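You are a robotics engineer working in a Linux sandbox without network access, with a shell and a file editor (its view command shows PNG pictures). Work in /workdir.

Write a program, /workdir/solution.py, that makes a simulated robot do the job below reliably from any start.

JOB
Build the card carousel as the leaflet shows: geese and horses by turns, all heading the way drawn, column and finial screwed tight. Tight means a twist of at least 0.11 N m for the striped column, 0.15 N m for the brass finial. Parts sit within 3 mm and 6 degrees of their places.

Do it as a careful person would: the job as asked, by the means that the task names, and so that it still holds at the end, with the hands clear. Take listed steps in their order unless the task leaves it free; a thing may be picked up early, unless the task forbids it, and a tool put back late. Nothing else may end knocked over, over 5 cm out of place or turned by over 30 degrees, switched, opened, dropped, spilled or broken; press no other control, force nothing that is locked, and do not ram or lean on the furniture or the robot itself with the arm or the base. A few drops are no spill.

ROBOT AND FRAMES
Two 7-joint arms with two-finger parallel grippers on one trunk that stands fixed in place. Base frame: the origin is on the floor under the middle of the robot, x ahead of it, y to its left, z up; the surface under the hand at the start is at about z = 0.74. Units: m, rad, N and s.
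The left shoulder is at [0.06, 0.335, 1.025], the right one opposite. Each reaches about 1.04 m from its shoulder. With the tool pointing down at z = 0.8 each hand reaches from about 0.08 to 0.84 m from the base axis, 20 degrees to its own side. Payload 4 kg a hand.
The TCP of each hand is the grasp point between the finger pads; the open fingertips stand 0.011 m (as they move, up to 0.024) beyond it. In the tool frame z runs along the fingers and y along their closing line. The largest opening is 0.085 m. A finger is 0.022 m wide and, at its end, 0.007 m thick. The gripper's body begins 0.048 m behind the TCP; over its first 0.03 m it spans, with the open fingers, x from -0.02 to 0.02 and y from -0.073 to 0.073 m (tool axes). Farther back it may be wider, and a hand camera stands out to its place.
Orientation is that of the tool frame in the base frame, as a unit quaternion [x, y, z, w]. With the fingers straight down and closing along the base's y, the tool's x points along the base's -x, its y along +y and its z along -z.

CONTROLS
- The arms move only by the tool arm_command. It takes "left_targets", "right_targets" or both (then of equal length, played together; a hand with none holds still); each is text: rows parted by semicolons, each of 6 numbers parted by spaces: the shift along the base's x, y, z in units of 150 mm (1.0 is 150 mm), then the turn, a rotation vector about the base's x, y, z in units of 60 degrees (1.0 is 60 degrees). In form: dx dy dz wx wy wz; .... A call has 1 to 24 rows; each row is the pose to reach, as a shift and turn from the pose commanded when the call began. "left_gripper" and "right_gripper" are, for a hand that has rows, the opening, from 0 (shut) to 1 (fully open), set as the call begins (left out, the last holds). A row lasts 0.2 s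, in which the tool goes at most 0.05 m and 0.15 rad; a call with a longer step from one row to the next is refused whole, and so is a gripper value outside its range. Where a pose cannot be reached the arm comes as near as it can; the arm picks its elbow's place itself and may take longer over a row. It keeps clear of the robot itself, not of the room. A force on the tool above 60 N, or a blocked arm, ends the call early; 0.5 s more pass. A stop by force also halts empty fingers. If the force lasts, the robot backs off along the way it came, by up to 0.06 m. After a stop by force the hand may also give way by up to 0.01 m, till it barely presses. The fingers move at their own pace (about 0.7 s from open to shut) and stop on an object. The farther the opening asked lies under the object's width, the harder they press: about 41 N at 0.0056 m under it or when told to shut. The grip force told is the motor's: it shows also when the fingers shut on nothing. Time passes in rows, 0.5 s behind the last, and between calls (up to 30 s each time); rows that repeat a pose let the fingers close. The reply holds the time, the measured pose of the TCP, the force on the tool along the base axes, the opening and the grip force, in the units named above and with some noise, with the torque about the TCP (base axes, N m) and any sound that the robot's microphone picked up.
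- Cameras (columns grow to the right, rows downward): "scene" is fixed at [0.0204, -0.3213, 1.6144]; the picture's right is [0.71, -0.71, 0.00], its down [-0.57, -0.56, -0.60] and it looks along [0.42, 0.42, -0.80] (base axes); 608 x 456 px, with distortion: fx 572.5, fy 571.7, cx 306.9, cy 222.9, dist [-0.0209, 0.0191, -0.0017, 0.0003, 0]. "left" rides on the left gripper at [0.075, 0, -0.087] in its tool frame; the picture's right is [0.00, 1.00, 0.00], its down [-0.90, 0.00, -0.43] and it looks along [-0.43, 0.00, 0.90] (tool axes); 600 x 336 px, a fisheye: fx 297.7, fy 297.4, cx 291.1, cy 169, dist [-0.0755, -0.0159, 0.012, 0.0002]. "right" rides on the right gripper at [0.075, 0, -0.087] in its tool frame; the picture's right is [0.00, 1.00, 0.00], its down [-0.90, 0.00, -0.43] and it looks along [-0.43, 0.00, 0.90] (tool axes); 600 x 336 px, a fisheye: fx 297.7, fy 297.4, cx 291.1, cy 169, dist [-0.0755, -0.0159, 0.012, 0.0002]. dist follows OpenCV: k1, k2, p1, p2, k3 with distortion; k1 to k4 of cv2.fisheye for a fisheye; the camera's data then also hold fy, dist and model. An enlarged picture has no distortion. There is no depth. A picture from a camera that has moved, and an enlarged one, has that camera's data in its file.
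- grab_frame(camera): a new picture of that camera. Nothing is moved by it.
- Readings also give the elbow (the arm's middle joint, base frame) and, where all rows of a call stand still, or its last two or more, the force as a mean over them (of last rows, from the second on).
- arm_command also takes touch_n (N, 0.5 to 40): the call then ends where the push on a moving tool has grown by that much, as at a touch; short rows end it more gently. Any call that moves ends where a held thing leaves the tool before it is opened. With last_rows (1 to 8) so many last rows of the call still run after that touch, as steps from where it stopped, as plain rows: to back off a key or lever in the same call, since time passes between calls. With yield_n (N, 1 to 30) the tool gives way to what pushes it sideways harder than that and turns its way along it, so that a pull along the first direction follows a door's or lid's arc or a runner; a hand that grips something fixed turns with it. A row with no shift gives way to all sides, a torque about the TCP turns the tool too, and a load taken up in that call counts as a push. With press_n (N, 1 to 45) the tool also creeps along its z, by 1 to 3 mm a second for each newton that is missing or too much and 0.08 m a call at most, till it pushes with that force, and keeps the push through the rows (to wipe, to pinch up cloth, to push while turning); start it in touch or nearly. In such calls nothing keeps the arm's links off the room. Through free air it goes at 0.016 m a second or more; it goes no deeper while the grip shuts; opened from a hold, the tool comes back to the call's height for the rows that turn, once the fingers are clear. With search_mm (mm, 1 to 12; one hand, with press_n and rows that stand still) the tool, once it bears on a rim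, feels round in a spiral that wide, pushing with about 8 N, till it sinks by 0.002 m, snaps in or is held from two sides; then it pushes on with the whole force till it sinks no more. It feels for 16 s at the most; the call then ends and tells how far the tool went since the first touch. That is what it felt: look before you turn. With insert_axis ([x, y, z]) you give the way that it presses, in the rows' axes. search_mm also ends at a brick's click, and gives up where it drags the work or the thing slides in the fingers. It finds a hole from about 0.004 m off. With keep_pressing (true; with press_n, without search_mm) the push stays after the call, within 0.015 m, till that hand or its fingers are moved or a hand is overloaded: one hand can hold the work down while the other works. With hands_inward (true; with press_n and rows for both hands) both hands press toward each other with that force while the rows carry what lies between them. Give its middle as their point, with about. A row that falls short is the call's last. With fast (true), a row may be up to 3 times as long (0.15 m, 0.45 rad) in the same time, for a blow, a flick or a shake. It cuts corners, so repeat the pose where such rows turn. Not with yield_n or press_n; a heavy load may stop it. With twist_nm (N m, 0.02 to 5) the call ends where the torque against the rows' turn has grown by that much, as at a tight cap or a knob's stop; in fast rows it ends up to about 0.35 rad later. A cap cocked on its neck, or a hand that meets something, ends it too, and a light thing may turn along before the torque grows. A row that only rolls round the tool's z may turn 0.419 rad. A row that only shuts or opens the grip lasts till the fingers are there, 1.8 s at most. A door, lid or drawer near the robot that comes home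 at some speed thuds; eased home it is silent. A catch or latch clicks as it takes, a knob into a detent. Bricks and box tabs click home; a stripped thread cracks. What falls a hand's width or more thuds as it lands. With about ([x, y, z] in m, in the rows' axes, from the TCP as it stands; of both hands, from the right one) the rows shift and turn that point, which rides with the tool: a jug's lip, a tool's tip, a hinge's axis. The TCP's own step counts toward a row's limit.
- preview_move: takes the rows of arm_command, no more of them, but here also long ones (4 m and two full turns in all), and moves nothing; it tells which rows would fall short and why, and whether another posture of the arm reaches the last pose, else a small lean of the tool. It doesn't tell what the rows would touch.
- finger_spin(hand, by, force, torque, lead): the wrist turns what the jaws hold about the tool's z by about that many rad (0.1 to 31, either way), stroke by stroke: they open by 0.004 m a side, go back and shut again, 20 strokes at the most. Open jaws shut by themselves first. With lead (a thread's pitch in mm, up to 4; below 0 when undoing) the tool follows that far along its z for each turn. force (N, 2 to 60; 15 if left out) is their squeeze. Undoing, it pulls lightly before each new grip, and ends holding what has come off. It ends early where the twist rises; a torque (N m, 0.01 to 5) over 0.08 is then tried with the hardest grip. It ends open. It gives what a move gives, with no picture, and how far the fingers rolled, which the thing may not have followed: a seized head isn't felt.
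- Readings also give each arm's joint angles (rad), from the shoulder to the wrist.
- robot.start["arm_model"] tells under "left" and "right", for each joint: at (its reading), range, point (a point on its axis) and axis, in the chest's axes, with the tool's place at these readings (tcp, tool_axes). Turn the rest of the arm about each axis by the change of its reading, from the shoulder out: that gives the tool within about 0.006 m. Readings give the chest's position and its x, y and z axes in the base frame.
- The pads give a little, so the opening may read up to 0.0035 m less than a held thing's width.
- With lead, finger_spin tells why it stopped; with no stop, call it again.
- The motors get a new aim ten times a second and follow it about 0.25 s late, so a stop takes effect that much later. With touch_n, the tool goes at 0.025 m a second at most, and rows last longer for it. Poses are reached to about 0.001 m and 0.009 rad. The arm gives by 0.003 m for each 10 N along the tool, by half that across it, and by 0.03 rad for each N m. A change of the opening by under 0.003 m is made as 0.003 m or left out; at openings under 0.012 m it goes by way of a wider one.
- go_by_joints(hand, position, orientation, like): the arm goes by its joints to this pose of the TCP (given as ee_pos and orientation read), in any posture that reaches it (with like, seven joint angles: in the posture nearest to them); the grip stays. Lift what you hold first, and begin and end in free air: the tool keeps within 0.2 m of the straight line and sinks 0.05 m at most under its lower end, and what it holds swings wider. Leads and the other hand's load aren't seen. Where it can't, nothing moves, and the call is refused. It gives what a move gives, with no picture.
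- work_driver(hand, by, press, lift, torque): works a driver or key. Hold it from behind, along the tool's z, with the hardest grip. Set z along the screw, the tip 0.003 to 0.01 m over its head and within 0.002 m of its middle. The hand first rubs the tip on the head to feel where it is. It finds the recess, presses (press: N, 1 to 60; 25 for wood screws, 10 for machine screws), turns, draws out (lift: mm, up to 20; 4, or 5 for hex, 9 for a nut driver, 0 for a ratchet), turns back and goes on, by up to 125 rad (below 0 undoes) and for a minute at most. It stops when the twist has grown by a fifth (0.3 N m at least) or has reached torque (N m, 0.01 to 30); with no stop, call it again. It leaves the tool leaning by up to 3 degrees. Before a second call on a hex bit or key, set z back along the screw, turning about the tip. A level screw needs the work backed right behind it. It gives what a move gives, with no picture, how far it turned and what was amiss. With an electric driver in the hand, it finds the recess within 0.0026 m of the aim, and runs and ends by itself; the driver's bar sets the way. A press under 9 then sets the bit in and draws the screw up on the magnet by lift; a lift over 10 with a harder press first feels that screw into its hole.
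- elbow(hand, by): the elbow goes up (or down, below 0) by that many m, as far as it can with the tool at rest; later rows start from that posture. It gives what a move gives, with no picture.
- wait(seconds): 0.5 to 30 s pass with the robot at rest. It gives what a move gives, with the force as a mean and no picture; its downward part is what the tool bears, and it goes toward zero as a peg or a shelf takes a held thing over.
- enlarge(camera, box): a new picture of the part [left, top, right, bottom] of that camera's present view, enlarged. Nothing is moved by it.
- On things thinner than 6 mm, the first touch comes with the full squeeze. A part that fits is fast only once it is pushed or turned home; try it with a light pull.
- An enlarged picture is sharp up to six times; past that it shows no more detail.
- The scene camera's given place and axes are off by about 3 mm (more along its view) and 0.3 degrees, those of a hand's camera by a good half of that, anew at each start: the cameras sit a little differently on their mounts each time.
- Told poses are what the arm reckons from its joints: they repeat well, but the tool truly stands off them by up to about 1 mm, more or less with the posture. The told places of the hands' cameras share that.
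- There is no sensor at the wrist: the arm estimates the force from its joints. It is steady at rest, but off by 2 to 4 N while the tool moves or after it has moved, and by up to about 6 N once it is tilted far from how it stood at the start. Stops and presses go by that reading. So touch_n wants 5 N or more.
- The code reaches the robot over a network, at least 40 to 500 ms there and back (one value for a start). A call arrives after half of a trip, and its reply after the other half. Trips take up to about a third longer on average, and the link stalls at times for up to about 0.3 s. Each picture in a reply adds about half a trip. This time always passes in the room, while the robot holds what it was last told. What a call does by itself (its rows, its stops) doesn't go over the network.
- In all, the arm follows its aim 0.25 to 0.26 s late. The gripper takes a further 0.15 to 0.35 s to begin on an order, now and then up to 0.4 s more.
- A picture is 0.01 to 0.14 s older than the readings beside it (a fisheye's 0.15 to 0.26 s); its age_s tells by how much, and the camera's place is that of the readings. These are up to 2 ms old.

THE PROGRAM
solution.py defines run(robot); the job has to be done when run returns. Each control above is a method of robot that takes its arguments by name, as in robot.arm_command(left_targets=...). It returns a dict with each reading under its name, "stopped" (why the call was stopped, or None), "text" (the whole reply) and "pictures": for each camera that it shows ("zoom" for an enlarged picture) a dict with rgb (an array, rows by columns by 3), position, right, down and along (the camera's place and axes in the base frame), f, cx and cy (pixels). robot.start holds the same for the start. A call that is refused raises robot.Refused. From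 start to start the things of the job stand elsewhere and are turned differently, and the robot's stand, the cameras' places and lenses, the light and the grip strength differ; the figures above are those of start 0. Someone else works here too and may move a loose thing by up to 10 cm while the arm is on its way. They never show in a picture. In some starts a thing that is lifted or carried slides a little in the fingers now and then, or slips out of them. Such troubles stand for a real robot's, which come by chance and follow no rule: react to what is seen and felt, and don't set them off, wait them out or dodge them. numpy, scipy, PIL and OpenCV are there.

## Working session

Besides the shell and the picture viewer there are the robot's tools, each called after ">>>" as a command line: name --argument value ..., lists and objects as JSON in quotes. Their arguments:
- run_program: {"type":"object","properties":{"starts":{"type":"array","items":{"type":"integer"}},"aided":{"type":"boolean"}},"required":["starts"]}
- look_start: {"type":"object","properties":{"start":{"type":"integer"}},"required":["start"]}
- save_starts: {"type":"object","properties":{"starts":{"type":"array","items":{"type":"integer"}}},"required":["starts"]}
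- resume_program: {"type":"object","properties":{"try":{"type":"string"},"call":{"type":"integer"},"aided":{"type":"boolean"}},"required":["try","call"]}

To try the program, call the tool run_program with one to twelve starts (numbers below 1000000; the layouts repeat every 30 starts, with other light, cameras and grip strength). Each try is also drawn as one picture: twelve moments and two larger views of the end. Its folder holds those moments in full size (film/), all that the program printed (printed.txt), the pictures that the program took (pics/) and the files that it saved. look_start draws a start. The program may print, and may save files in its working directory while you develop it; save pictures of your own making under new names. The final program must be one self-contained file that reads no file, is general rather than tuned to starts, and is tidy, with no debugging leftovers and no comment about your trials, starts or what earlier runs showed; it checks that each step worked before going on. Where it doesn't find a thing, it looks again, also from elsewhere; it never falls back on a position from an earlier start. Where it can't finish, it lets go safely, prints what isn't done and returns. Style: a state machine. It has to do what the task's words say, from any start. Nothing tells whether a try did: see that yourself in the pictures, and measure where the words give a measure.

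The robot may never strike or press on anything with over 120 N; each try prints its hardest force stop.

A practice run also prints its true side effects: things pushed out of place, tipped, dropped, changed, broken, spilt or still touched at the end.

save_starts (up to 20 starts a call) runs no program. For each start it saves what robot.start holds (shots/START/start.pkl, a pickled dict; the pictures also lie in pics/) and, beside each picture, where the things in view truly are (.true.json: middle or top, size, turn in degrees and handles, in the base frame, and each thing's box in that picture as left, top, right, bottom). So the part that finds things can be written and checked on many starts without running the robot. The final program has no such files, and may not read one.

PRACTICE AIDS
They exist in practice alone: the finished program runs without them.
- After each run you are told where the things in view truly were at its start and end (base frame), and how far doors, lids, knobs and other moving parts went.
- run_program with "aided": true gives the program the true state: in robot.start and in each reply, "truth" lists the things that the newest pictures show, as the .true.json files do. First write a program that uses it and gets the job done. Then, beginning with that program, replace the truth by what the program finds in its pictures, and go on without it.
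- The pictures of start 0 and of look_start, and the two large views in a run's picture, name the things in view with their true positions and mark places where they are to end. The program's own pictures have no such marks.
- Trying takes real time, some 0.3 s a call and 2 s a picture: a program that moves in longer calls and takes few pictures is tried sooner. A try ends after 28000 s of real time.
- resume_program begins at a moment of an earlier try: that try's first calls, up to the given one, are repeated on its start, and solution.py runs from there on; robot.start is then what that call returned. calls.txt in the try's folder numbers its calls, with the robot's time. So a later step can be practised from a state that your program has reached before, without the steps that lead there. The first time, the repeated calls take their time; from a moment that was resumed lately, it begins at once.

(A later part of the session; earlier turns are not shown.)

```bash
cd /workdir && wc -l src/*.py && cat src/50_job.py
```

```text
   194 src/00_head.py
   266 src/10_vision.py
   130 src/15_survey.py
   122 src/20_shapes.py
   260 src/25_kinds.py
   241 src/30_hand.py
   285 src/35_room.py
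   260 src/40_plan.py
   223 src/45_eyes.py
   400 src/50_job.py
  2381 total


# ---------------------------------------------------------------- the job

class State(Enum):
    SURVEY = auto()
    CALIBRATE = auto()
    FIND = auto()
    PICK = auto()
    RELAY = auto()
    MOUNT = auto()
    SCREW = auto()
    CHECK = auto()
    STRAIGHTEN = auto()
    TURN_DECK = auto()
    REVIEW = auto()
    LOOK_OVER = auto()
    RECOVER = auto()
    FINISH = auto()
    DONE = auto()


PROBES = millimetres((0, 0, 0), (0, 0, 0), (1.8, 0, 0), (-1.8, 0, 0),  # where to aim at a seat, miss after miss
                     (0, 1.3, 0), (0, -1.3, 0), (3.5, 0, 0), (-3.5, 0, 0))
STROKE, SNUG, PRESS = 188 * DEG, 8 * DEG, 4.0
TROUBLES_PER_STEP, RELAYS_PER_STEP, STRAIGHTENINGS_PER_PART, STROKES_PER_PART = 10, 10, 3, 40


class Job:
    def __init__(self, robot):
        self.link = Link(robot)
        self.hands = [Hand(self.link, side) for side in ("left", "right")]
        self.room = Room()
        self.pilot = Pilot(self.hands, self.room)
        self.planner = Planner(self.pilot)
        self.eyes = Eyes(self.planner)
        self.calibrated = self.reviewed = self.looked_over = False
        self.part = None  # the part of this step, once it is chosen
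        self.troubles, self.relays, self.misses, self.straightenings = Counter(), Counter(), Counter(), Counter()
        self.state = State.SURVEY

    @property
    def step(self):
        return len(STEPS) - len(self.room.to_do())

    def run(self):
        while self.state is not State.DONE:
            self.planner.doubt = 0.04 * self.troubles[self.step]
            try:
                self.state = getattr(self, self.state.name.lower())()
            except Trouble as trouble:
                print(f"{self.state.name}: {trouble}")
                self.troubles[self.step] += 1
                self.state = State.RECOVER if self.troubles[self.step] < TROUBLES_PER_STEP else State.FINISH

    def pending(self):
        """The state in which the job goes on."""
        if not self.calibrated:
            return State.CALIBRATE
        if self.room.load:
            return State.RELAY if self.room.load.taken_lying and not self.room.load.part.kind.foot else State.MOUNT
        self.part = self.part or next((part for part in self.room.mounted() if not part.checked), None)
        if self.part and self.part.mounted:
            return State.SCREW if self.part.kind.twist and not self.part.tight else State.CHECK
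        if not self.room.to_do():
            return State.FINISH if self.looked_over else State.LOOK_OVER
        return State.REVIEW if self.room.to_do()[0] is CANOPY and not self.reviewed else State.FIND

    # ------------------------------------------------------------ states

    def survey(self):
        """Looks over the whole table."""
        self.eyes.overlook()
        self.eyes.read_views(self.part)
        return self.pending()

    def calibrate(self):
        """Learns how each camera sits on its hand, and reads the survey anew with that."""
        for hand in self.hands:
            self.eyes.calibrate(hand)
        self.calibrated, self.room.mat, self.room.holders = True, None, []
        self.eyes.read_views(self.part)
        return State.FIND

    def find(self):
        """Takes a close look where the survey has spotted the next part, until it is found."""
        room = self.room
        if not self.part or not self.part.pose:
            self.part = min(room.loose(self.part.kind if self.part else room.to_do()[0]),
                            key=lambda part: level_distance(part.pose.p, room.carousel.p) if part.pose else np.inf)
        part = self.part
        while part.pose and not self.eyes.examine(part):
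            room.blanks.append(part.middle)
            part.pose = room.leads.pop(0) if room.leads else None
        if not part.pose:
            raise Trouble(f"the {part.kind.name} is not in sight")
        fell, room.leads, room.blanks, room.left_at = room.left_at is not None, [], [], None
        if fell and part.kind is CANOPY and level_distance(part.pose.p, room.carousel.p) > CANOPY_RADIUS:
            self.part = None
            return State.REVIEW
        return State.PICK

    def pick(self):
        """Takes the part with a grip that also suits its seat, or else a place on the way there."""
        part, kind, planner = self.part, self.part.kind, self.planner
        direct = (kind.foot or not part.lying) and planner.transfer(part, self.room.places(kind, part.lying))
        if not direct and kind in FIGURES and (not part.lying or self.relays[self.step] % 4):
            if planner.transfer(part, [(0.0, part.pose)]):
                return State.TURN_DECK
        plan = direct or planner.transfer(part, planner.way_stations(part))
        if not plan:
            raise Trouble(f"no hand can get at the {kind.name}")
        _, hand, grip = plan
        self.reach_for(hand, part, grip)
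        self.take_hold(hand, grip)
        load = self.room.load = Load(hand, part, grip, part.pose)
        closing = hand.pose.R[:, 1]
        load.place_at(part.pose.shifted(dot(hand.pose.p - part.middle, closing) * closing))
        if kind.foot and UPRIGHT < part.pose.lean < 10 * DEG:
            hand.move(load.pose().erect() @ load.grip.tool)  # or its foot would jam as it is drawn out
        on_axis_of_carousel = level_distance(part.pose.p, self.room.carousel.p) < 10 * MM
        self.rise(hand, (HOVER + (kind.mouth - part.pose.p[2] if on_axis_of_carousel else 0)) * EZ, 4 * MM)
        return State.MOUNT if direct else State.RELAY

    def relay(self):
        """Sets the part down so that the next grip is a better one."""
        load = self.room.load
        self.relays[self.step] += 1
        places = self.planner.way_stations(load.part) + [(5.0, load.source)]
        choice = self.planner.place(load.hand, load.part, load.grip, places)
        if not choice or self.relays[self.step] > RELAYS_PER_STEP:
            raise Trouble(f"the {load.part.kind.name} cannot be brought to its seat")
        self.set_down(choice[1])
        return State.FIND

    def mount(self):
        """Puts the part in the hand onto the carousel."""
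        room, load = self.room, self.room.load
        hand, part, kind = load.hand, load.part, load.part.kind
        choice = (self.planner.place(hand, part, load.grip, room.places(kind, load.taken_lying))
                  or self.planner.place(hand, part, load.grip, room.places(kind, True)))
        if not choice:
            return State.RELAY
        seat = room.carousel.inverse() @ choice[1]
        mouth, rest = (Pose(at_height(seat.p, z), seat.R) for z in (kind.mouth, kind.seat + kind.thread))
        self.eyes.sight(mouth)
        load.goal = room.carousel @ rest
        self.pilot.travel(hand, room.carousel @ mouth.shifted(HOVER * EZ) @ load.grip.tool)
        if kind.foot:
            self.eyes.measure_foot(mouth)
        else:
            self.eyes.measure_load()
        self.line_up(room.carousel @ mouth @ Pose(PROBES[self.misses[part] % len(PROBES)]))
        foot = self.lower_to(rest.p[2], lightly=bool(kind.foot))
        if foot.p[2] < (mouth.p[2] + rest.p[2]) / 2:
            if room.is_seat(kind, room.carousel @ rest):
                room.add_to_carousel(part, room.carousel @ rest)
            else:
                part.pose = room.left_at = room.carousel @ rest
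            self.let_go()
            return self.pending()
        on_rim = foot.p[2] < kind.mouth + 10 * MM
        if on_rim:
            load.place_at(Pose(at_height(foot.p, kind.mouth), foot.R))  # the rim tells the foot's true height
        self.rise(hand, HOVER * EZ, 4 * MM)
        self.misses[part] += 1
        if self.misses[part] % 4 == 0 or not on_rim:
            raise Trouble(f"the {kind.name} does not go into its seat")
        return State.MOUNT

    def screw(self):
        """Turns the part clockwise, stroke by stroke, until it is down its thread and feels tight.

        The twist is felt only roughly and the base may turn along, so one sign of tightness is not trusted alone.
        Signs are the stops and twists of the last strokes, and each quarter turn to spare.
        """
        part, kind = self.part, self.part.kind
        choice = self.planner.turning([part], -STROKE - 2 * SNUG)
        if not choice:
            raise Trouble(f"no hand can turn the {kind.name}")
        _, hand, _, grip = choice
        self.reach_for(hand, part, grip)
        start, signs = part.pose @ grip.tool, deque(maxlen=3)
        for _ in range(STROKES_PER_PART):
            ahead, last = kind.run_down - part.turned, kind.home - kind.run_down + 2 * DEG
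            turned, stops, twist = self.stroke(hand, grip, np.clip(ahead, last, STROKE), brisk=ahead > last)
            part.turned += turned
            signs.append(stops + sum(twist > share * kind.twist for share in (1.15, 2, 3)))
            spare = (part.turned - kind.home) / (90 * DEG)
            if spare > 0 and sum(signs) + int(spare) >= kind.signs:
                self.take_hold(hand, grip)
                hand.roll(-SNUG, 0.04)  # without the push, which relieves the thread
                hand.grip(grip.opening)
                part.pose, part.tight = Pose(at_height(self.room.carousel.p, kind.seat), part.pose.R), True
                self.clear_of(hand, part)
                return State.CHECK
            hand.roll(turned, 0.4)
            hand.move(start)
        raise Trouble(f"the {kind.name} does not get tight")

    def check(self):
        """Looks whether the part sits in its place."""
        part = self.part
        pose = self.eyes.inspect(part)
        if not pose or np.linalg.norm(pose.p - part.pose.p) > 2.5 * MM or pose.lean > 5.5 * DEG:
            if not part.tight:
                part.pose = self.room.left_at = pose or part.pose
                part.mounted = False
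            raise Trouble(f"the {part.kind.name} does not sit in its place")
        if part.kind in FIGURES and pose.lean > UPRIGHT and self.straightenings[part] < STRAIGHTENINGS_PER_PART:
            return State.STRAIGHTEN
        part.checked, self.part = True, None
        return self.pending()

    def straighten(self):
        """Pinches a figure that leans in its slot, which draws it upright."""
        self.straightenings[self.part] += 1
        self.lead_round([self.part], 0.0)
        return State.CHECK

    def turn_deck(self):
        """Turns the deck by one of its figures, to bring the free seats within reach."""
        self.relays[self.step] += 1
        to_the_robot = min((wrap(np.pi - bearing(place.p - self.room.carousel.p))
                            for _, place in self.room.places(self.part.kind, self.part.lying)), key=abs)
        angle = np.copysign(45 * DEG, to_the_robot)
        if self.relays[self.step] > RELAYS_PER_STEP or not self.lead_round(self.room.mounted(*FIGURES), angle):
            raise Trouble(f"no seat for the {self.part.kind.name} is within reach")
        return State.FIND

    def review(self):
        """Looks at all figures once more, before the canopy covers them."""
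        for part in self.eyes.doubtful_figures():
            part.checked = False
        self.reviewed = True
        self.straightenings.clear()
        return self.pending()

    def look_over(self):
        """Looks under the canopy whether all figures have stayed in their seats."""
        self.looked_over = True
        for part in self.eyes.missing_figures():
            part.checked = False
        return State.FINISH

    def recover(self):
        """Frees the hands, and has everything looked at anew."""
        load = self.room.load
        if load and not load.hand.holds(load.grip):
            over_its_goal = load.goal and level_distance(load.pose().p, load.goal.p) < 15 * MM
            load.part.pose, self.room.left_at, self.room.load = None, load.goal if over_its_goal else load.pose(), None
        for hand in self.hands:
            hand.settle()
            if hand.pose.p[2] < 1.0:
                if not self.room.load_of(hand) and hand.reading("grasp_force") > 5:
                    hand.grip(hand.width + 12 * MM)
                hand.shift(min(0.1, 1.02 - hand.pose.p[2]) * way_out(hand.pose), 0.012)
                hand.settle()
        return State.SURVEY

    def finish(self):
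        """Puts down what is still held, clears the hands and tells what is not done."""
        undone = [kind.name for kind in self.room.to_do()]
        letting_go = [self.recover, self.give_back, self.drop_gently] if undone else []
        for action in letting_go + [partial(self.pilot.park, hand) for hand in self.hands]:
            try:
                action()
            except Trouble as trouble:
                print(f"FINISH: {trouble}")
        print("Not done: " + ", ".join(undone) if undone else "The carousel is built.")
        return State.DONE

    # ------------------------------------------------------------ handling

    @staticmethod
    def rise(hand, by, step):
        stopped = hand.shift(by, step)
        if stopped:
            raise Trouble(f"the {hand.side} hand was stopped on its way up: {stopped}")

    def clear_of(self, hand, part):
        self.rise(hand, over(hand.pose, hand.width, part.top).p - hand.pose.p, 0.012)

    def reach_for(self, hand, part, grip):
        """Brings the open fingers round the part, after a last look from above."""
        self.pilot.travel(hand, over(part.pose @ grip.tool, grip.opening, part.top), grip.opening)
        self.eyes.last_look(hand, part)
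        self.descend(hand, part, grip)

    def descend(self, hand, part, grip):
        goal = part.pose @ grip.tool
        hand.move(over(goal, grip.opening, part.top, 6 * MM))
        if hand.shift(goal.p - hand.pose.p, 4 * MM, touch_n=10) and hand.pose.p[2] > goal.p[2] + 1.5 * MM:
            self.room.bumps.append(goal)
            raise Trouble(f"the fingers met something on their way down to the {part.kind.name}")

    def take_hold(self, hand, grip):
        hand.grip(0.0)
        if not hand.holds(grip):
            raise Trouble(f"the fingers did not close on the {self.part.kind.name}")

    def lead_round(self, figures, angle):
        """Pinches one of these figures upright and leads it round by the angle; returns whether one was in reach."""
        choice = self.planner.turning(figures, angle)
        if choice:
            _, hand, figure, grip = choice
            grip = replace(grip, opening=grip.opening + 7 * MM)
            self.pilot.travel(hand, over(figure.pose @ grip.tool, grip.opening, figure.top), grip.opening)
            self.eyes.locate_carousel(hand)
            self.descend(hand, figure, grip)
            self.take_hold(hand, grip)
            if angle:
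                hand.roll(angle, 0.04, about=at_height(self.room.carousel.p - hand.pose.p, 0).tolist())
                self.room.move_carousel(self.room.carousel.spun(angle))
            hand.grip(grip.opening)
            self.clear_of(hand, figure)
        return bool(choice)

    def line_up(self, mouth):
        """Brings the load's foot down to just above this pose, correcting its way as it goes."""
        load = self.room.load
        for _ in range(7):
            foot = load.pose(load.hand.glance().tool)
            off, height = at_height(mouth.p - foot.p, 0), foot.p[2] - mouth.p[2]
            if height < 4.5 * MM and np.linalg.norm(off) < 0.6 * MM:
                return
            askew = turn_vector(mouth.R @ foot.R.T)
            askew = askew if np.linalg.norm(askew) > 0.7 * DEG else np.zeros(3)
            move = off + ((2.5 if 4.5 * MM < height < 12 * MM else 8) * MM - height) * EZ
            row = np.append(move - np.cross(askew, foot.p - load.hand.pose.p), askew)
            if load.hand.send([row * k / 4 for k in (1, 2, 3, 4, 4)], touch_n=9):
                return

    def lower_to(self, z, lightly=False):
        """Lowers the load's foot to this height, or until it bears on something; returns the load's pose.

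        Lightly, it ends a hair above that height: a push off the axis would rock the deck.
        """
        load, aim = self.room.load, z + (0.6 if lightly else -4) * MM
        for force in (6, 8):
            load.hand.shift((aim - load.pose().p[2]) * EZ, 1.3 * MM, touch_n=force)
            if not load.hand.holds(load.grip):
                raise Trouble(f"the {load.part.kind.name} has left the fingers")
            if load.pose().p[2] < z + 2 * MM:
                break
        return load.pose()

    def stroke(self, hand, grip, angle, brisk):
        """Grips, turns clockwise and lets go; returns the turn, how often a twist stopped it, and the last twist.

        Pressing down keeps the base from turning along. A stop by twist turns the hand back a little,
        so a short slow turn follows it.
        """
        def turned():
            return wrap(midway - hand.pose.yaw) + angle / 2

        self.take_hold(hand, grip)
        midway, stops = hand.pose.yaw - angle / 2, 0
        step, limit = (0.16, 0.35) if brisk else (0.06, 0.25)
        while stops < 3 and turned() < angle - 2 * SNUG:
            if not hand.roll(turned() - angle, step, press_n=PRESS, twist_nm=limit):
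                break
            hand.roll(-SNUG, 0.04, press_n=PRESS)
            stops += 1
        loaded = hand.reading("ft_torque")[2]
        hand.grip(grip.opening)
        return turned(), stops, loaded - hand.reading("ft_torque")[2]

    def let_go(self):
        load, self.room.load = self.room.load, None
        load.hand.grip(load.grip.opening)
        self.clear_of(load.hand, load.part)

    def set_down(self, place):
        load = self.room.load
        self.pilot.travel(load.hand, place.shifted(HOVER * EZ) @ load.grip.tool)
        into_holder = load.part.kind.foot and not load.taken_lying
        if not into_holder:
            self.eyes.measure_load()
        self.line_up(place.shifted((TAB_LENGTH if into_holder else 3 * MM) * EZ))
        self.lower_to(place.p[2])
        load.part.pose = self.room.left_at = place
        self.let_go()

    def give_back(self):
        if self.room.load:
            self.set_down(self.room.load.source)

    def drop_gently(self):
        """Lowers a load that could not be given back onto whatever is below it, and lets go."""
        load = self.room.load
        if load:
            load.hand.settle()
            load.hand.shift(-self.room.over_floor(load.pose().point(load.part.kind.surface)) * EZ, 4 * MM, touch_n=6)
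            load.part.pose = load.pose()
            self.let_go()


def run(robot):
    Job(robot).run()
```

```bash
cd /workdir && cat src/45_eyes.py
```

```text
# ---------------------------------------------------------------- looking

SURVEY_STATIONS = [(0.42, 0.17, 0), (0.42, 0.17, -25), (0.58, 0.17, -30), (0.50, 0.36, -25)]  # x, |y|, tilt
GLIMPSED, SEEN, FIGURE_SEEN, WELL_SEEN = 0.33, 0.45, 0.58, 0.7  # shares of an outline that have an edge on them


class Eyes:
    """Looks with the hands' cameras, and keeps up to date where things are thought to be."""

    def __init__(self, planner):
        self.planner, self.pilot, self.hands, self.room = planner, planner.pilot, planner.hands, planner.room
        self.surveys = 0
        self.views = []  # of the last survey, each with the hand that took it

    def overlook(self):
        """Takes whole pictures of the table with the free hands, each time from other places."""
        free = [hand for hand in self.hands if not self.room.load_of(hand)]
        middle = self.room.mat.p[1] if self.room.mat else 0.0
        elsewhere = middle * EY + 0.04 * min(self.surveys, 1) * heading(2.4 * self.surveys)
        self.surveys, self.views = self.surveys + 1, []
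        for hand in free:
            sides = (hand.sense,) if len(free) == 2 else (hand.sense, -0.5 * hand.sense)
            for x, y, tilt in [(x, side * y, tilt) for side in sides for x, y, tilt in SURVEY_STATIONS]:
                choice = self.planner.station(hand, elsewhere + [x, y, 1.12], tilt * DEG)
                if choice:
                    self.pilot.travel(hand, choice[1])
                    if hand.width < FULL_OPENING - 3 * MM:
                        hand.grip(FULL_OPENING)
                    self.views.append((hand, hand.glance()))

    def read_views(self, sought):
        if not self.views:
            raise Trouble("no hand gets a view of the table")
        casts = {hand: colour_cast([view for other, view in self.views if other is hand]) for hand in dict(self.views)}
        for hand, view in self.views:
            view.set_mount(hand.mount_error)
        self.room.read(Survey([view for _, view in self.views], [casts[hand] for hand, _ in self.views]), sought)

    def calibrate(self, hand):
        """Looks at the base from all sides, to learn how the camera sits on this hand."""
        base, views, poses = self.room.parts[0], [], []
        top = base.pose.point(BASE_HEIGHT * EZ)
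        around = bearing(top - SHOULDER[hand.side]) + hand.sense * degrees(40, 321, 56)
        for yaw, tilts in zip(around, 3 * [(0, -15), (25, 12, 0)]):
            choice = self.planner.viewpoint([hand], top, 0.05, yaws=yaw + degrees(-20, 21, 10), tilts=tilts)
            if choice:
                self.pilot.travel(hand, choice[2])
                views.append(hand.look(top, BASE_RADIUS + 12 * MM))
                pose, support = find(views[-1:], base_shape, base.pose, leeway(9, 9, 7, (0.6, 0.6, 0)))
                if support < SEEN:
                    raise Trouble("the base is not where it was seen")
                poses.append(pose)
        if len(views) < 3:
            raise Trouble(f"the {hand.side} hand cannot look at the base from enough sides")
        self.room.move_carousel(Pose(at_height(hand.calibrate(views, base_shape, poses, MAT_Z).p, 0)))

    def from_two_sides(self, part, size):
        """Enlarged pictures of all within this size about a part's middle; a mounted one's carousel is measured too."""
        hands, views = self.hands, []
        while len(views) < 2:
            choice = self.planner.viewpoint(hands, part.middle, size, part, views and views[0])
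            if not choice:
                raise Trouble(f"no hand can look at the {part.kind.name}")
            _, hand, pose = choice
            self.pilot.travel(hand, pose)
            if part.mounted and not views:
                self.locate_carousel(hand)
            hands = [hand]
            views.append(hand.look(part.middle, size + (8 if part.mounted else 20) * MM))
        return views

    @staticmethod
    def fit_best(views, kind, guesses, pose, support):
        """Tries to better a fit from one guess after another, until the part is well seen."""
        for guess, spans in guesses:
            if support < WELL_SEEN:
                found = find(views, kind.shape, guess, spans, guess @ Pose(kind.middle))
                pose, support = found if found[1] > support else (pose, support)
        return pose, support

    @staticmethod
    def fit_freely(views, kind, pose, support):
        """From the best fit of a part as it ought to stand, the same or a clearly better one in any attitude."""
        spans = leeway(4, 4, 5, (8, 8, 6 if kind.period else 0))
        while True:
            free, free_support = find(views, kind.shape, pose, spans, pose @ Pose(kind.middle))
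            if free_support < support + 0.08:
                return pose, support
            pose, support = free, free_support

    def examine(self, part):
        """Measures a loose part that has been spotted; returns whether it is there."""
        kind, views = part.kind, self.from_two_sides(part, part.kind.size)
        pose, support = part.pose, 0.0
        for guesses in (kind.guesses, kind.guesses, kind.second_guesses):
            pose, support = self.fit_best(views, kind, guesses(pose), pose, support)
        pose, support = self.fit_freely(views, kind, pose, support)
        rivals = [fit(views, other.shape, pose, leeway(1, 1, 1), pose)[1] for other in FIGURES
                  if kind in FIGURES and other is not kind]
        if support < (max(FIGURE_SEEN, *rivals) if rivals else SEEN):
            return False
        part.pose = pose
        self.room.fit_leaflet_behind(part)
        return True

    def inspect(self, part):
        """Where a mounted part truly is; None if it is not seen near its seat."""
        kind, views = part.kind, self.from_two_sides(part, part.kind.size)
        lean = 6 if kind.foot else 0
        spans = leeway(2, 2, 0, (lean, lean if kind is FLAG else 0, 6 if kind.period else 0))
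        pose, support = find(views, kind.shape, part.pose, spans, part.pose @ Pose(5 * MM * EZ))
        pose, support = self.fit_freely(views, kind, pose, support)
        return pose if support > GLIMPSED else None

    @staticmethod
    def in_its_seat(views, part):
        """Fits a mounted figure, which may lean as far as its slot lets it."""
        return find(views, part.kind.shape, part.pose, leeway(1, 1, 0, (6, 0, 0)), part.pose @ Pose(5 * MM * EZ))

    def doubtful_figures(self):
        """The mounted figures that are not plainly seen to stand upright."""
        views = self.from_two_sides(self.room.mounted(COLUMN)[0], BASE_RADIUS + 10 * MM)
        fits = {part: self.in_its_seat(views, part) for part in self.room.mounted(*FIGURES)}
        return [part for part, (pose, support) in fits.items() if support < 0.4 or pose.lean > UPRIGHT]

    def missing_figures(self):
        """The figures that are not seen in their seats from any side, below the canopy."""
        room, views, figures = self.room, [], self.room.mounted(*FIGURES)
        middle, canopy = at_height(room.carousel.p, figures[0].middle[2]), room.mounted(CANOPY)[0]
        for yaw in np.array([50, 90, 130, -50, -90, -130]) * DEG:
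            choice = self.planner.viewpoint(self.hands, middle, BASE_RADIUS, yaws=yaw + degrees(-20, 21, 10),
                                            tilts=(45, 35))
            if choice:
                self.pilot.travel(*choice[1:])
                views.append(choice[1].look(middle, BASE_RADIUS + 10 * MM))
                views[-1].blind(canopy.pose.point(CANOPY.surface))
        if not views:
            raise Trouble("no hand can look under the canopy")
        riders = joined(*[moved(part.kind.shape, room.carousel.inverse() @ part.pose) for part in figures])
        room.move_carousel(find(views, riders, room.carousel, leeway(3, 3, 0, (0, 0, 60)))[0])
        return [part for part in figures if not any(self.in_its_seat([view], part)[1] > SEEN for view in views)]

    def last_look(self, hand, part):
        """Measures once more where a part is, from right above it.

        Of a flat part that is seen edge on, only the place and heading of its plane are measured.
        """
        kind, view = part.kind, hand.look(part.middle, part.kind.size + 12 * MM)
        frame = Pose(part.middle).spun(bearing(hand.pose.R[:, 1]) - np.pi / 2)
        edge_on = kind.foot and abs(dot(hand.pose.R[:, 1], part.pose.R[:, 1])) > 0.7
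        spans = leeway(0 if edge_on else 5, 5, 0, (0, 0, 4 if kind.period or part.lying else 0))
        pose, support = find([view], kind.shape, part.pose, spans, frame)
        if support < GLIMPSED:
            raise Trouble(f"the {kind.name} is not where it was seen")
        part.pose = pose

    def look_past_load(self, hand, point, radius):
        view, load = hand.look(point, radius), self.room.load_of(hand)
        if load:
            view.blind(load.pose(view.tool).point(load.part.kind.surface))
        return view

    def locate_carousel(self, hand):
        """Measures where the carousel stands and how its deck is turned."""
        widest = self.room.widest()
        disc = self.room.carousel.shifted(widest.seat * EZ)
        view = self.look_past_load(hand, disc.point(10 * MM * EZ), CANOPY_RADIUS + 15 * MM)
        spans = leeway(9, 9, 0, (0, 0, 29 if widest is DECK else 0))
        pose, support = find([view], self.room.carousel_shape(), disc, spans)
        if support < GLIMPSED:
            raise Trouble("the carousel is not where it was seen")
        self.room.move_carousel(pose.shifted(-widest.seat * EZ))

    def sight(self, mouth):
        """Looks past the load at the carousel; mouth is where the load must go in, in the carousel's frame."""
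        room, load = self.room, self.room.load
        tool = room.carousel @ mouth @ load.grip.tool
        choice = self.planner.sighting(tool.R, at_height(room.carousel.p, mouth.p[2]))
        if not choice:
            raise Trouble(f"the carousel cannot be seen past the {load.part.kind.name}")
        self.pilot.travel(load.hand, choice[1])
        self.locate_carousel(load.hand)
        if load.part.kind not in FIGURES:
            if not self.measure_mouth(self.look_past_load(load.hand, room.carousel.point(mouth.p), 20 * MM), mouth, 3):
                raise Trouble(f"the place for the {load.part.kind.name} is not seen")

    def measure_mouth(self, view, mouth, span):
        """Corrects the carousel's place by the shaft's tip, hole or slot that the load must meet, if that is seen."""
        due = self.room.carousel @ mouth
        pose, support = find([view], self.room.load.part.kind.socket, due, leeway(span, span))
        if support > 0.5:
            self.room.move_carousel(self.room.carousel.shifted(pose.p - due.p))
        return support > 0.5

    def measure_foot(self, mouth):
        """Measures the foot of a slim load and the mouth below it, from one place."""
        load = self.room.load
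        kind, view = load.part.kind, load.hand.look(load.pose().p - 8 * MM * EZ, 25 * MM)
        self.measure_mouth(view, mouth, 1.6)
        if load.edge_on:
            found = find([view], kind.foot, load.pose(view.tool), leeway(12, 2.5), blank=kind.beyond_foot)
            self.note_load(view, *found)
        else:
            self.measure_load()

    def measure_load(self):
        """Measures how the load sits in the fingers."""
        load, kind = self.room.load, self.room.load.part.kind
        view = load.hand.look(load.pose().point(kind.middle), kind.size + 10 * MM)
        pads = view.tool @ Pose(10 * MM * EZ)
        askew = 4 if kind.foot else 0.6
        found = find([view], kind.shape, load.pose(view.tool), leeway(4, 0.8, 2, (askew, 3, askew - 0.6)), pads)
        if found[1] < WELL_SEEN:
            slid = find([view], kind.shape, load.pose(view.tool), leeway(8, 0.8, 10, (askew, 15, askew - 0.6)), pads)
            found = slid if slid[1] > found[1] + 0.08 else found
        self.note_load(view, *found)

    def note_load(self, view, pose, support):
        if support < GLIMPSED:
            raise Trouble(f"the {self.room.load.part.kind.name} is not seen in the fingers")
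        self.room.load.place_at(pose, view.tool)
```

```bash
cd /workdir && cat src/40_plan.py
```

```text
# ---------------------------------------------------------------- plans

HOVER = 25 * MM
ALOFT = 1.14  # a height at which a hand is well above all that stands on the table


def cheapest(options, further_cost, confirm, tries=40):
    """Of options (cost, ...), the one whose cost plus its further cost is least and that is confirmed, or None.

    Further costs are worked out only as far as is needed, and so many options are put to the test at the most.
    """
    heap = [(cost, k, False, option) for k, (cost, *option) in enumerate(options)]
    heapify(heap)
    while heap and heap[0][0] < np.inf and tries:
        cost, k, complete, option = heappop(heap)
        if not complete:
            heappush(heap, (cost + further_cost(*option), k, True, option))
        elif confirm(*option):
            return (cost, *option)
        tries -= complete
    return None


def tightness(gap, least, easy):
    """The cost of passing something at this distance."""
    return np.inf if gap < least else 2 * max(0.0, (easy - gap) / (easy - least)) ** 2


def detour(hand, pose):
    return 0.5 * np.linalg.norm(pose.p - hand.pose.p, axis=-1) + 0.04 * turn_between(pose, hand.pose)


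def over(tool, opening, top, margin=HOVER):
    """The tool's pose drawn back from a thing with this top, till the fingers are above it by the margin."""
    lowest = tool.point(np.concatenate(finger_surfaces(opening)))[:, 2].min()
    return tool.shifted((top + margin - lowest) * way_out(tool))


class Pilot:
    """Moves the hands through free air, one at a time and with the other one out of the way."""

    def __init__(self, hands, room):
        self.hands, self.room = hands, room

    def other(self, hand):
        return self.hands[hand is self.hands[0]]

    def bulk(self, hand):
        """Points on the hand and on what it holds, in the tool's axes."""
        points, load = hand_surface(round(hand.width, 3)), self.room.load_of(hand)
        return np.concatenate([points, load.pose(Pose()).point(load.part.kind.surface)]) if load else points

    def reaches(self, hand, pose, *onward):
        """Whether the arm gets to this pose, and from there straight to the onward ones."""
        self.make_ready(hand)
        return any(hand.can_follow(hand.way(hand.pose, pose, straighten=share), *onward) for share in (0, 1))

    def travel(self, hand, goal, opening=None):
        self.make_ready(hand)
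        if opening and abs(hand.width - opening) > 2 * MM:
            hand.grip(opening)
        self.go(hand, goal)

    def make_ready(self, hand):
        """Parks the other hand, and this one too if its wrist has flipped over."""
        self.park(self.other(hand))
        if hand.joints[5] < 0:
            self.park(hand)

    def park(self, hand):
        """Takes the hand to its rest, where there is room to get an arm out of an odd posture."""
        if np.linalg.norm(hand.pose.p - hand.rest.p) > 10 * MM:
            self.go(hand, hand.rest)
        if np.abs(hand.joints - EASY_POSTURE).max() > 1.5:
            hand.swing(hand.rest, EASY_POSTURE)

    def go(self, hand, goal):
        """Up, across and down to the goal."""
        points = self.bulk(hand)
        if min(self.room.gap(goal.shifted(rise * EZ).point(points)) for rise in np.arange(0, 0.1, 0.015)) < 2 * MM:
            raise Trouble(f"no room for the {hand.side} hand")
        route = self.route(hand, goal)
        if not route:
            self.disentangle(hand)
            route = self.route(hand, goal)
        if not route:
            raise Trouble(f"no clear way for the {hand.side} hand")
        way = hand.way(*route)
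        if way.p[0, 2] > hand.pose.p[2] + 0.1 * MM:
            hand.move(way[0])
            way = hand.way(hand.pose, *route[1:])
        hand.follow(way)
        if way.p[-1, 2] > goal.p[2] + 0.1 * MM:
            hand.move(goal)

    def route(self, hand, goal):
        """The arguments of the lowest and straightest way across that is clear and within reach, or None."""
        start, points = hand.pose, self.bulk(hand)
        aside = heading(bearing(goal.p - start.p) + np.pi / 2)
        bows = [(0.0, 0 * EZ, 0), (0.2, 0 * EZ, 1), (0.5, 0.08 * EZ, 1), (0.9, 0.16 * EZ, 1)]
        bows += [(0.2 + 4 * abs(k), k * aside, 0.5) for k in (-0.2, -0.1, 0.1, 0.2)]
        options = [(4 * rise + cost, *(Pose(at_height(p.p, max(p.p[2], min(start.p[2], goal.p[2]) + rise)), p.R)
                                       for p in (start, goal)), bow, straighten)
                   for rise in np.arange(0, 0.3, 0.02) for cost, bow, straighten in bows]

        def further_cost(*option):
            way = hand.way(*option)
            effort = hand.effort(way, 1.3).max()
            clear = effort < np.inf and all(
                pose.point(points)[:, 2].min() > MAT_Z + 10 * MM and self.room.gap(pose.point(points)) > 14 * MM
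                for pose in [way[0]] + thinned(way, 0.02, 0.1))
            return 0.3 * effort if clear else np.inf

        choice = cheapest(options, further_cost, lambda *option: hand.can_follow(hand.way(*option), goal))
        return choice and choice[1:]

    @staticmethod
    def disentangle(hand):
        """Frees an arm that finds no way on from where it is: by the joints it goes aloft, then over its rest."""
        shifts = grid(0.06, 0.12 * EX, 0.12 * EY)
        poses = [Pose(at_height(hand.pose.p + shift, ALOFT), tool_axes(yaw))
                 for shift in shifts for yaw in degrees(0, 360, 45)]
        costs = hand.effort(Pose.stack(poses), 1.3) + 8 * detour(hand, Pose.stack(poses))
        if cheapest(zip(costs, poses), lambda pose: 0, lambda pose: hand.swing(pose, hand.joints)):
            hand.swing(Pose(at_height(hand.rest.p, ALOFT), hand.rest.R), EASY_POSTURE)


class Planner:
    """Chooses hands, grips, places and viewpoints that the arms reach with room to spare."""

    def __init__(self, pilot):
        self.pilot, self.hands, self.room = pilot, pilot.hands, pilot.room
        self.random = np.random.default_rng(0)
        self.doubt = 0.0  # how readily the cheapest choice is passed over

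    def choose(self, options, further_cost, confirm):
        return cheapest([(cost - self.doubt * self.random.gumbel(), *option) for cost, *option in options],
                        further_cost, confirm)

    def access(self, part, pose, grip):
        """The cost of bringing an open hand down to a part at this pose, and away again."""
        on_shaft = not part.kind.foot and level_distance(pose.p, self.room.carousel.p) < 10 * MM
        without = [part] + (self.room.mounted() if on_shaft else [])
        tool = pose @ grip.tool
        points = tool.point(hand_surface(grip.opening))
        if self.room.over_floor(points) < -0.3 * MM:
            return np.inf
        gap = min(self.room.gap(points + rise * way_out(tool), without) for rise in (0, 0.015, 0.035, 0.06))
        bumps = sum(np.linalg.norm(tool.p - bump.p) < 6 * MM and turn_between(tool, bump) < 20 * DEG
                    for bump in self.room.bumps)
        return tightness(gap, 0.5 * MM, 14 * MM) + 2 * MM / (gap + 0.1 * MM) + 2 * bumps

    def place(self, hand, part, grip, places, previews=40):
        """The best of the places (cost, pose) for a part that is held like this, as (cost, pose)."""
        tools = Pose.stack([pose for _, pose in places]) @ grip.tool
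        rise = np.clip(part.kind.mouth + 40 * MM - places[0][1].p[2], 0.1 if part.kind in FIGURES else 0.05, 0.1) * EZ
        effort = np.maximum(hand.effort(tools), hand.effort(tools.shifted(rise)))
        if part.kind.foot:
            effort[tools.R[:, 2, 2] > -np.cos(50 * DEG)] = np.inf  # the camera would be too low to see the seat

        def confirm(pose):
            return not previews or self.pilot.reaches(hand, pose.shifted(rise) @ grip.tool, pose @ grip.tool)

        return cheapest([(cost + e, pose) for (cost, pose), e in zip(places, effort)],
                        lambda pose: self.access(part, pose, grip), confirm, max(previews, 1))

    def transfer(self, part, places):
        """The best way to take a part to one of the places, as (cost, hand, grip); None if there is none."""
        def further_cost(hand, grip):
            cost = self.access(part, part.pose, grip)
            place = cost < np.inf and self.place(hand, part, grip, places, previews=0)
            return cost + place[0] if place else np.inf

        def confirm(hand, grip):
            tool = part.pose @ grip.tool
            return (self.pilot.reaches(hand, over(tool, grip.opening, part.top, 2 * HOVER), tool)
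                    and self.place(hand, part, grip, places, previews=3))

        choices = part.kind.lying_grips if part.lying else part.kind.grips
        if not places or not choices:
            return None
        tools, options = Pose.stack([part.pose @ grip.tool for grip in choices]), []
        for hand in self.hands:
            costs = np.maximum(hand.effort(tools), hand.effort(tools.shifted(0.08 * EZ))) + 0.3 * detour(hand, tools)
            options += [(cost + grip.dislike, hand, grip) for cost, grip in zip(costs, choices)]
        return self.choose(options, further_cost, confirm)

    def way_stations(self, part):
        """Places on the mat for a part that cannot go to its seat in one grip: upright, or else laid handily."""
        kind = part.kind
        spots = [] if kind.foot else self.room.free_spots(part, kind.radius + 30 * MM)[:14]
        places = [(0.02 * k, Pose(spot).spun(yaw)) for k, spot in enumerate(spots) for yaw in degrees(0, 360, 20)]
        for spot in self.room.free_spots(part, kind.size + 20 * MM)[:12] if part.lying else []:
            for pose in kind.fallen(30 * DEG, (MAT_Z + 2 * MM,)):
                steep = Pose(spot, tool_axes(bearing(pose.R[:, 2]), -45 * DEG))
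                cramped = tightness(self.room.gap(steep.point(hand_surface(20 * MM)), [part]), 4 * MM, 20 * MM)
                effort = min(hand.effort(steep) for hand in self.hands)
                places.append((2.5 + cramped + effort, pose.shifted(at_height(spot, 0))))
        return places

    def turning(self, parts, angle):
        """The best way to turn one of these mounted parts about the carousel's axis, as (cost, hand, part, grip)."""
        def poses(part, grip):
            tool = part.pose @ grip.tool
            arc = [tool.turned(a * EZ, self.room.carousel.p) for a in np.linspace(0, angle, 9)]
            return [over(tool, grip.opening, part.top)] + arc

        return self.choose([(grip.dislike + hand.effort(Pose.stack(poses(part, grip))).max(), hand, part, grip)
                            for hand in self.hands for part in parts for grip in part.kind.grips
                            if part.kind.foot or not grip.dislike],
                           lambda hand, part, grip: self.access(part, part.pose, grip),
                           lambda hand, part, grip: self.pilot.reaches(hand, *poses(part, grip)))

    def viewpoint(self, hands, target, size, part=None, unlike=None, yaws=degrees(0, 360, 15), tilts=(-15, 0, 12, 25)):
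        """The best hand and pose from which to look at the target point, as (cost, hand, pose).

        It suits the part, if one is given, and differs well from the view given as unlike.
        """
        def further_cost(hand, pose):
            sight_line = line((pose @ CAMERA).p, target, 24)[:-2, 0]
            hidden = 1.0 if part and self.room.gap(sight_line, [part]) < 8 * MM else 0.0
            return hidden + tightness(self.room.gap(pose.point(self.pilot.bulk(hand))), 15 * MM, 30 * MM)

        sight = CAMERA.R @ unit([0, -0.14, 1])
        poses = [Pose(target, tool_axes(yaw, tilt * DEG)) @ Pose(-CAMERA.p - (size + 0.16 + farther) * sight)
                 for yaw in yaws for tilt in tilts for farther in (0, 0.05)]
        stacked = Pose.stack(poses)
        costs = 2 * np.linalg.norm(stacked.p - target, axis=1)
        if part:
            _, across, along = np.abs((stacked.R @ sight) @ part.pose.R).T
            costs += 6 * np.maximum(0, along - np.cos(28 * DEG)) ** 0.5
            if part.kind.period == 2 * np.pi:
                costs += (2 if unlike else 4) * np.maximum(0, 0.6 - across)
        if unlike:
            costs += 30 * np.maximum(0, (stacked.R @ sight) @ unit(target - unlike.eye) - np.cos(35 * DEG))
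        return self.choose([(cost, hand, pose) for hand in hands
                            for cost, pose in zip(costs + hand.effort(stacked) + detour(hand, stacked), poses)],
                           further_cost, self.pilot.reaches)

    def sighting(self, axes, target):
        """A pose from which the target point is seen past the load, with these axes if that can be."""
        hand, points = self.room.load.hand, self.pilot.bulk(self.room.load.hand)
        ahead, aside = (0.03, 0.45) if self.room.load.part.kind.radius > 40 * MM else (-0.12, 0.25)
        poses = [Pose(target, axes).spun(yaw) @ Pose(-CAMERA.p - distance * sight) for yaw in degrees(-90, 91, 30)
                 for sight in unit([(ahead, aside, 1), (ahead, -aside, 1)])
                 for distance in np.arange(0.13, 0.36, 0.015)]
        stacked = Pose.stack(poses)
        costs = (hand.effort(stacked) + 0.3 * detour(hand, stacked) + 1.5 * turn_between(stacked, Pose(R=axes))
                 + 8 * np.linalg.norm((stacked @ CAMERA).p - target, axis=1))
        return self.choose(zip(costs, poses),
                           lambda pose: tightness(self.room.gap(pose.point(points)), 18 * MM, 25 * MM),
                           lambda pose: self.pilot.reaches(hand, pose))

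    def station(self, hand, camera, tilt):
        """A pose with the camera at this point, turned as nearly away from the robot as the arm likes."""
        options = [(0.15 * yaw ** 2, Pose(camera, tool_axes(np.pi + yaw, tilt)) @ Pose(-CAMERA.p))
                   for yaw in degrees(-60, 61, 15)]
        return cheapest(options, hand.effort, lambda pose: self.pilot.reaches(hand, pose))
```

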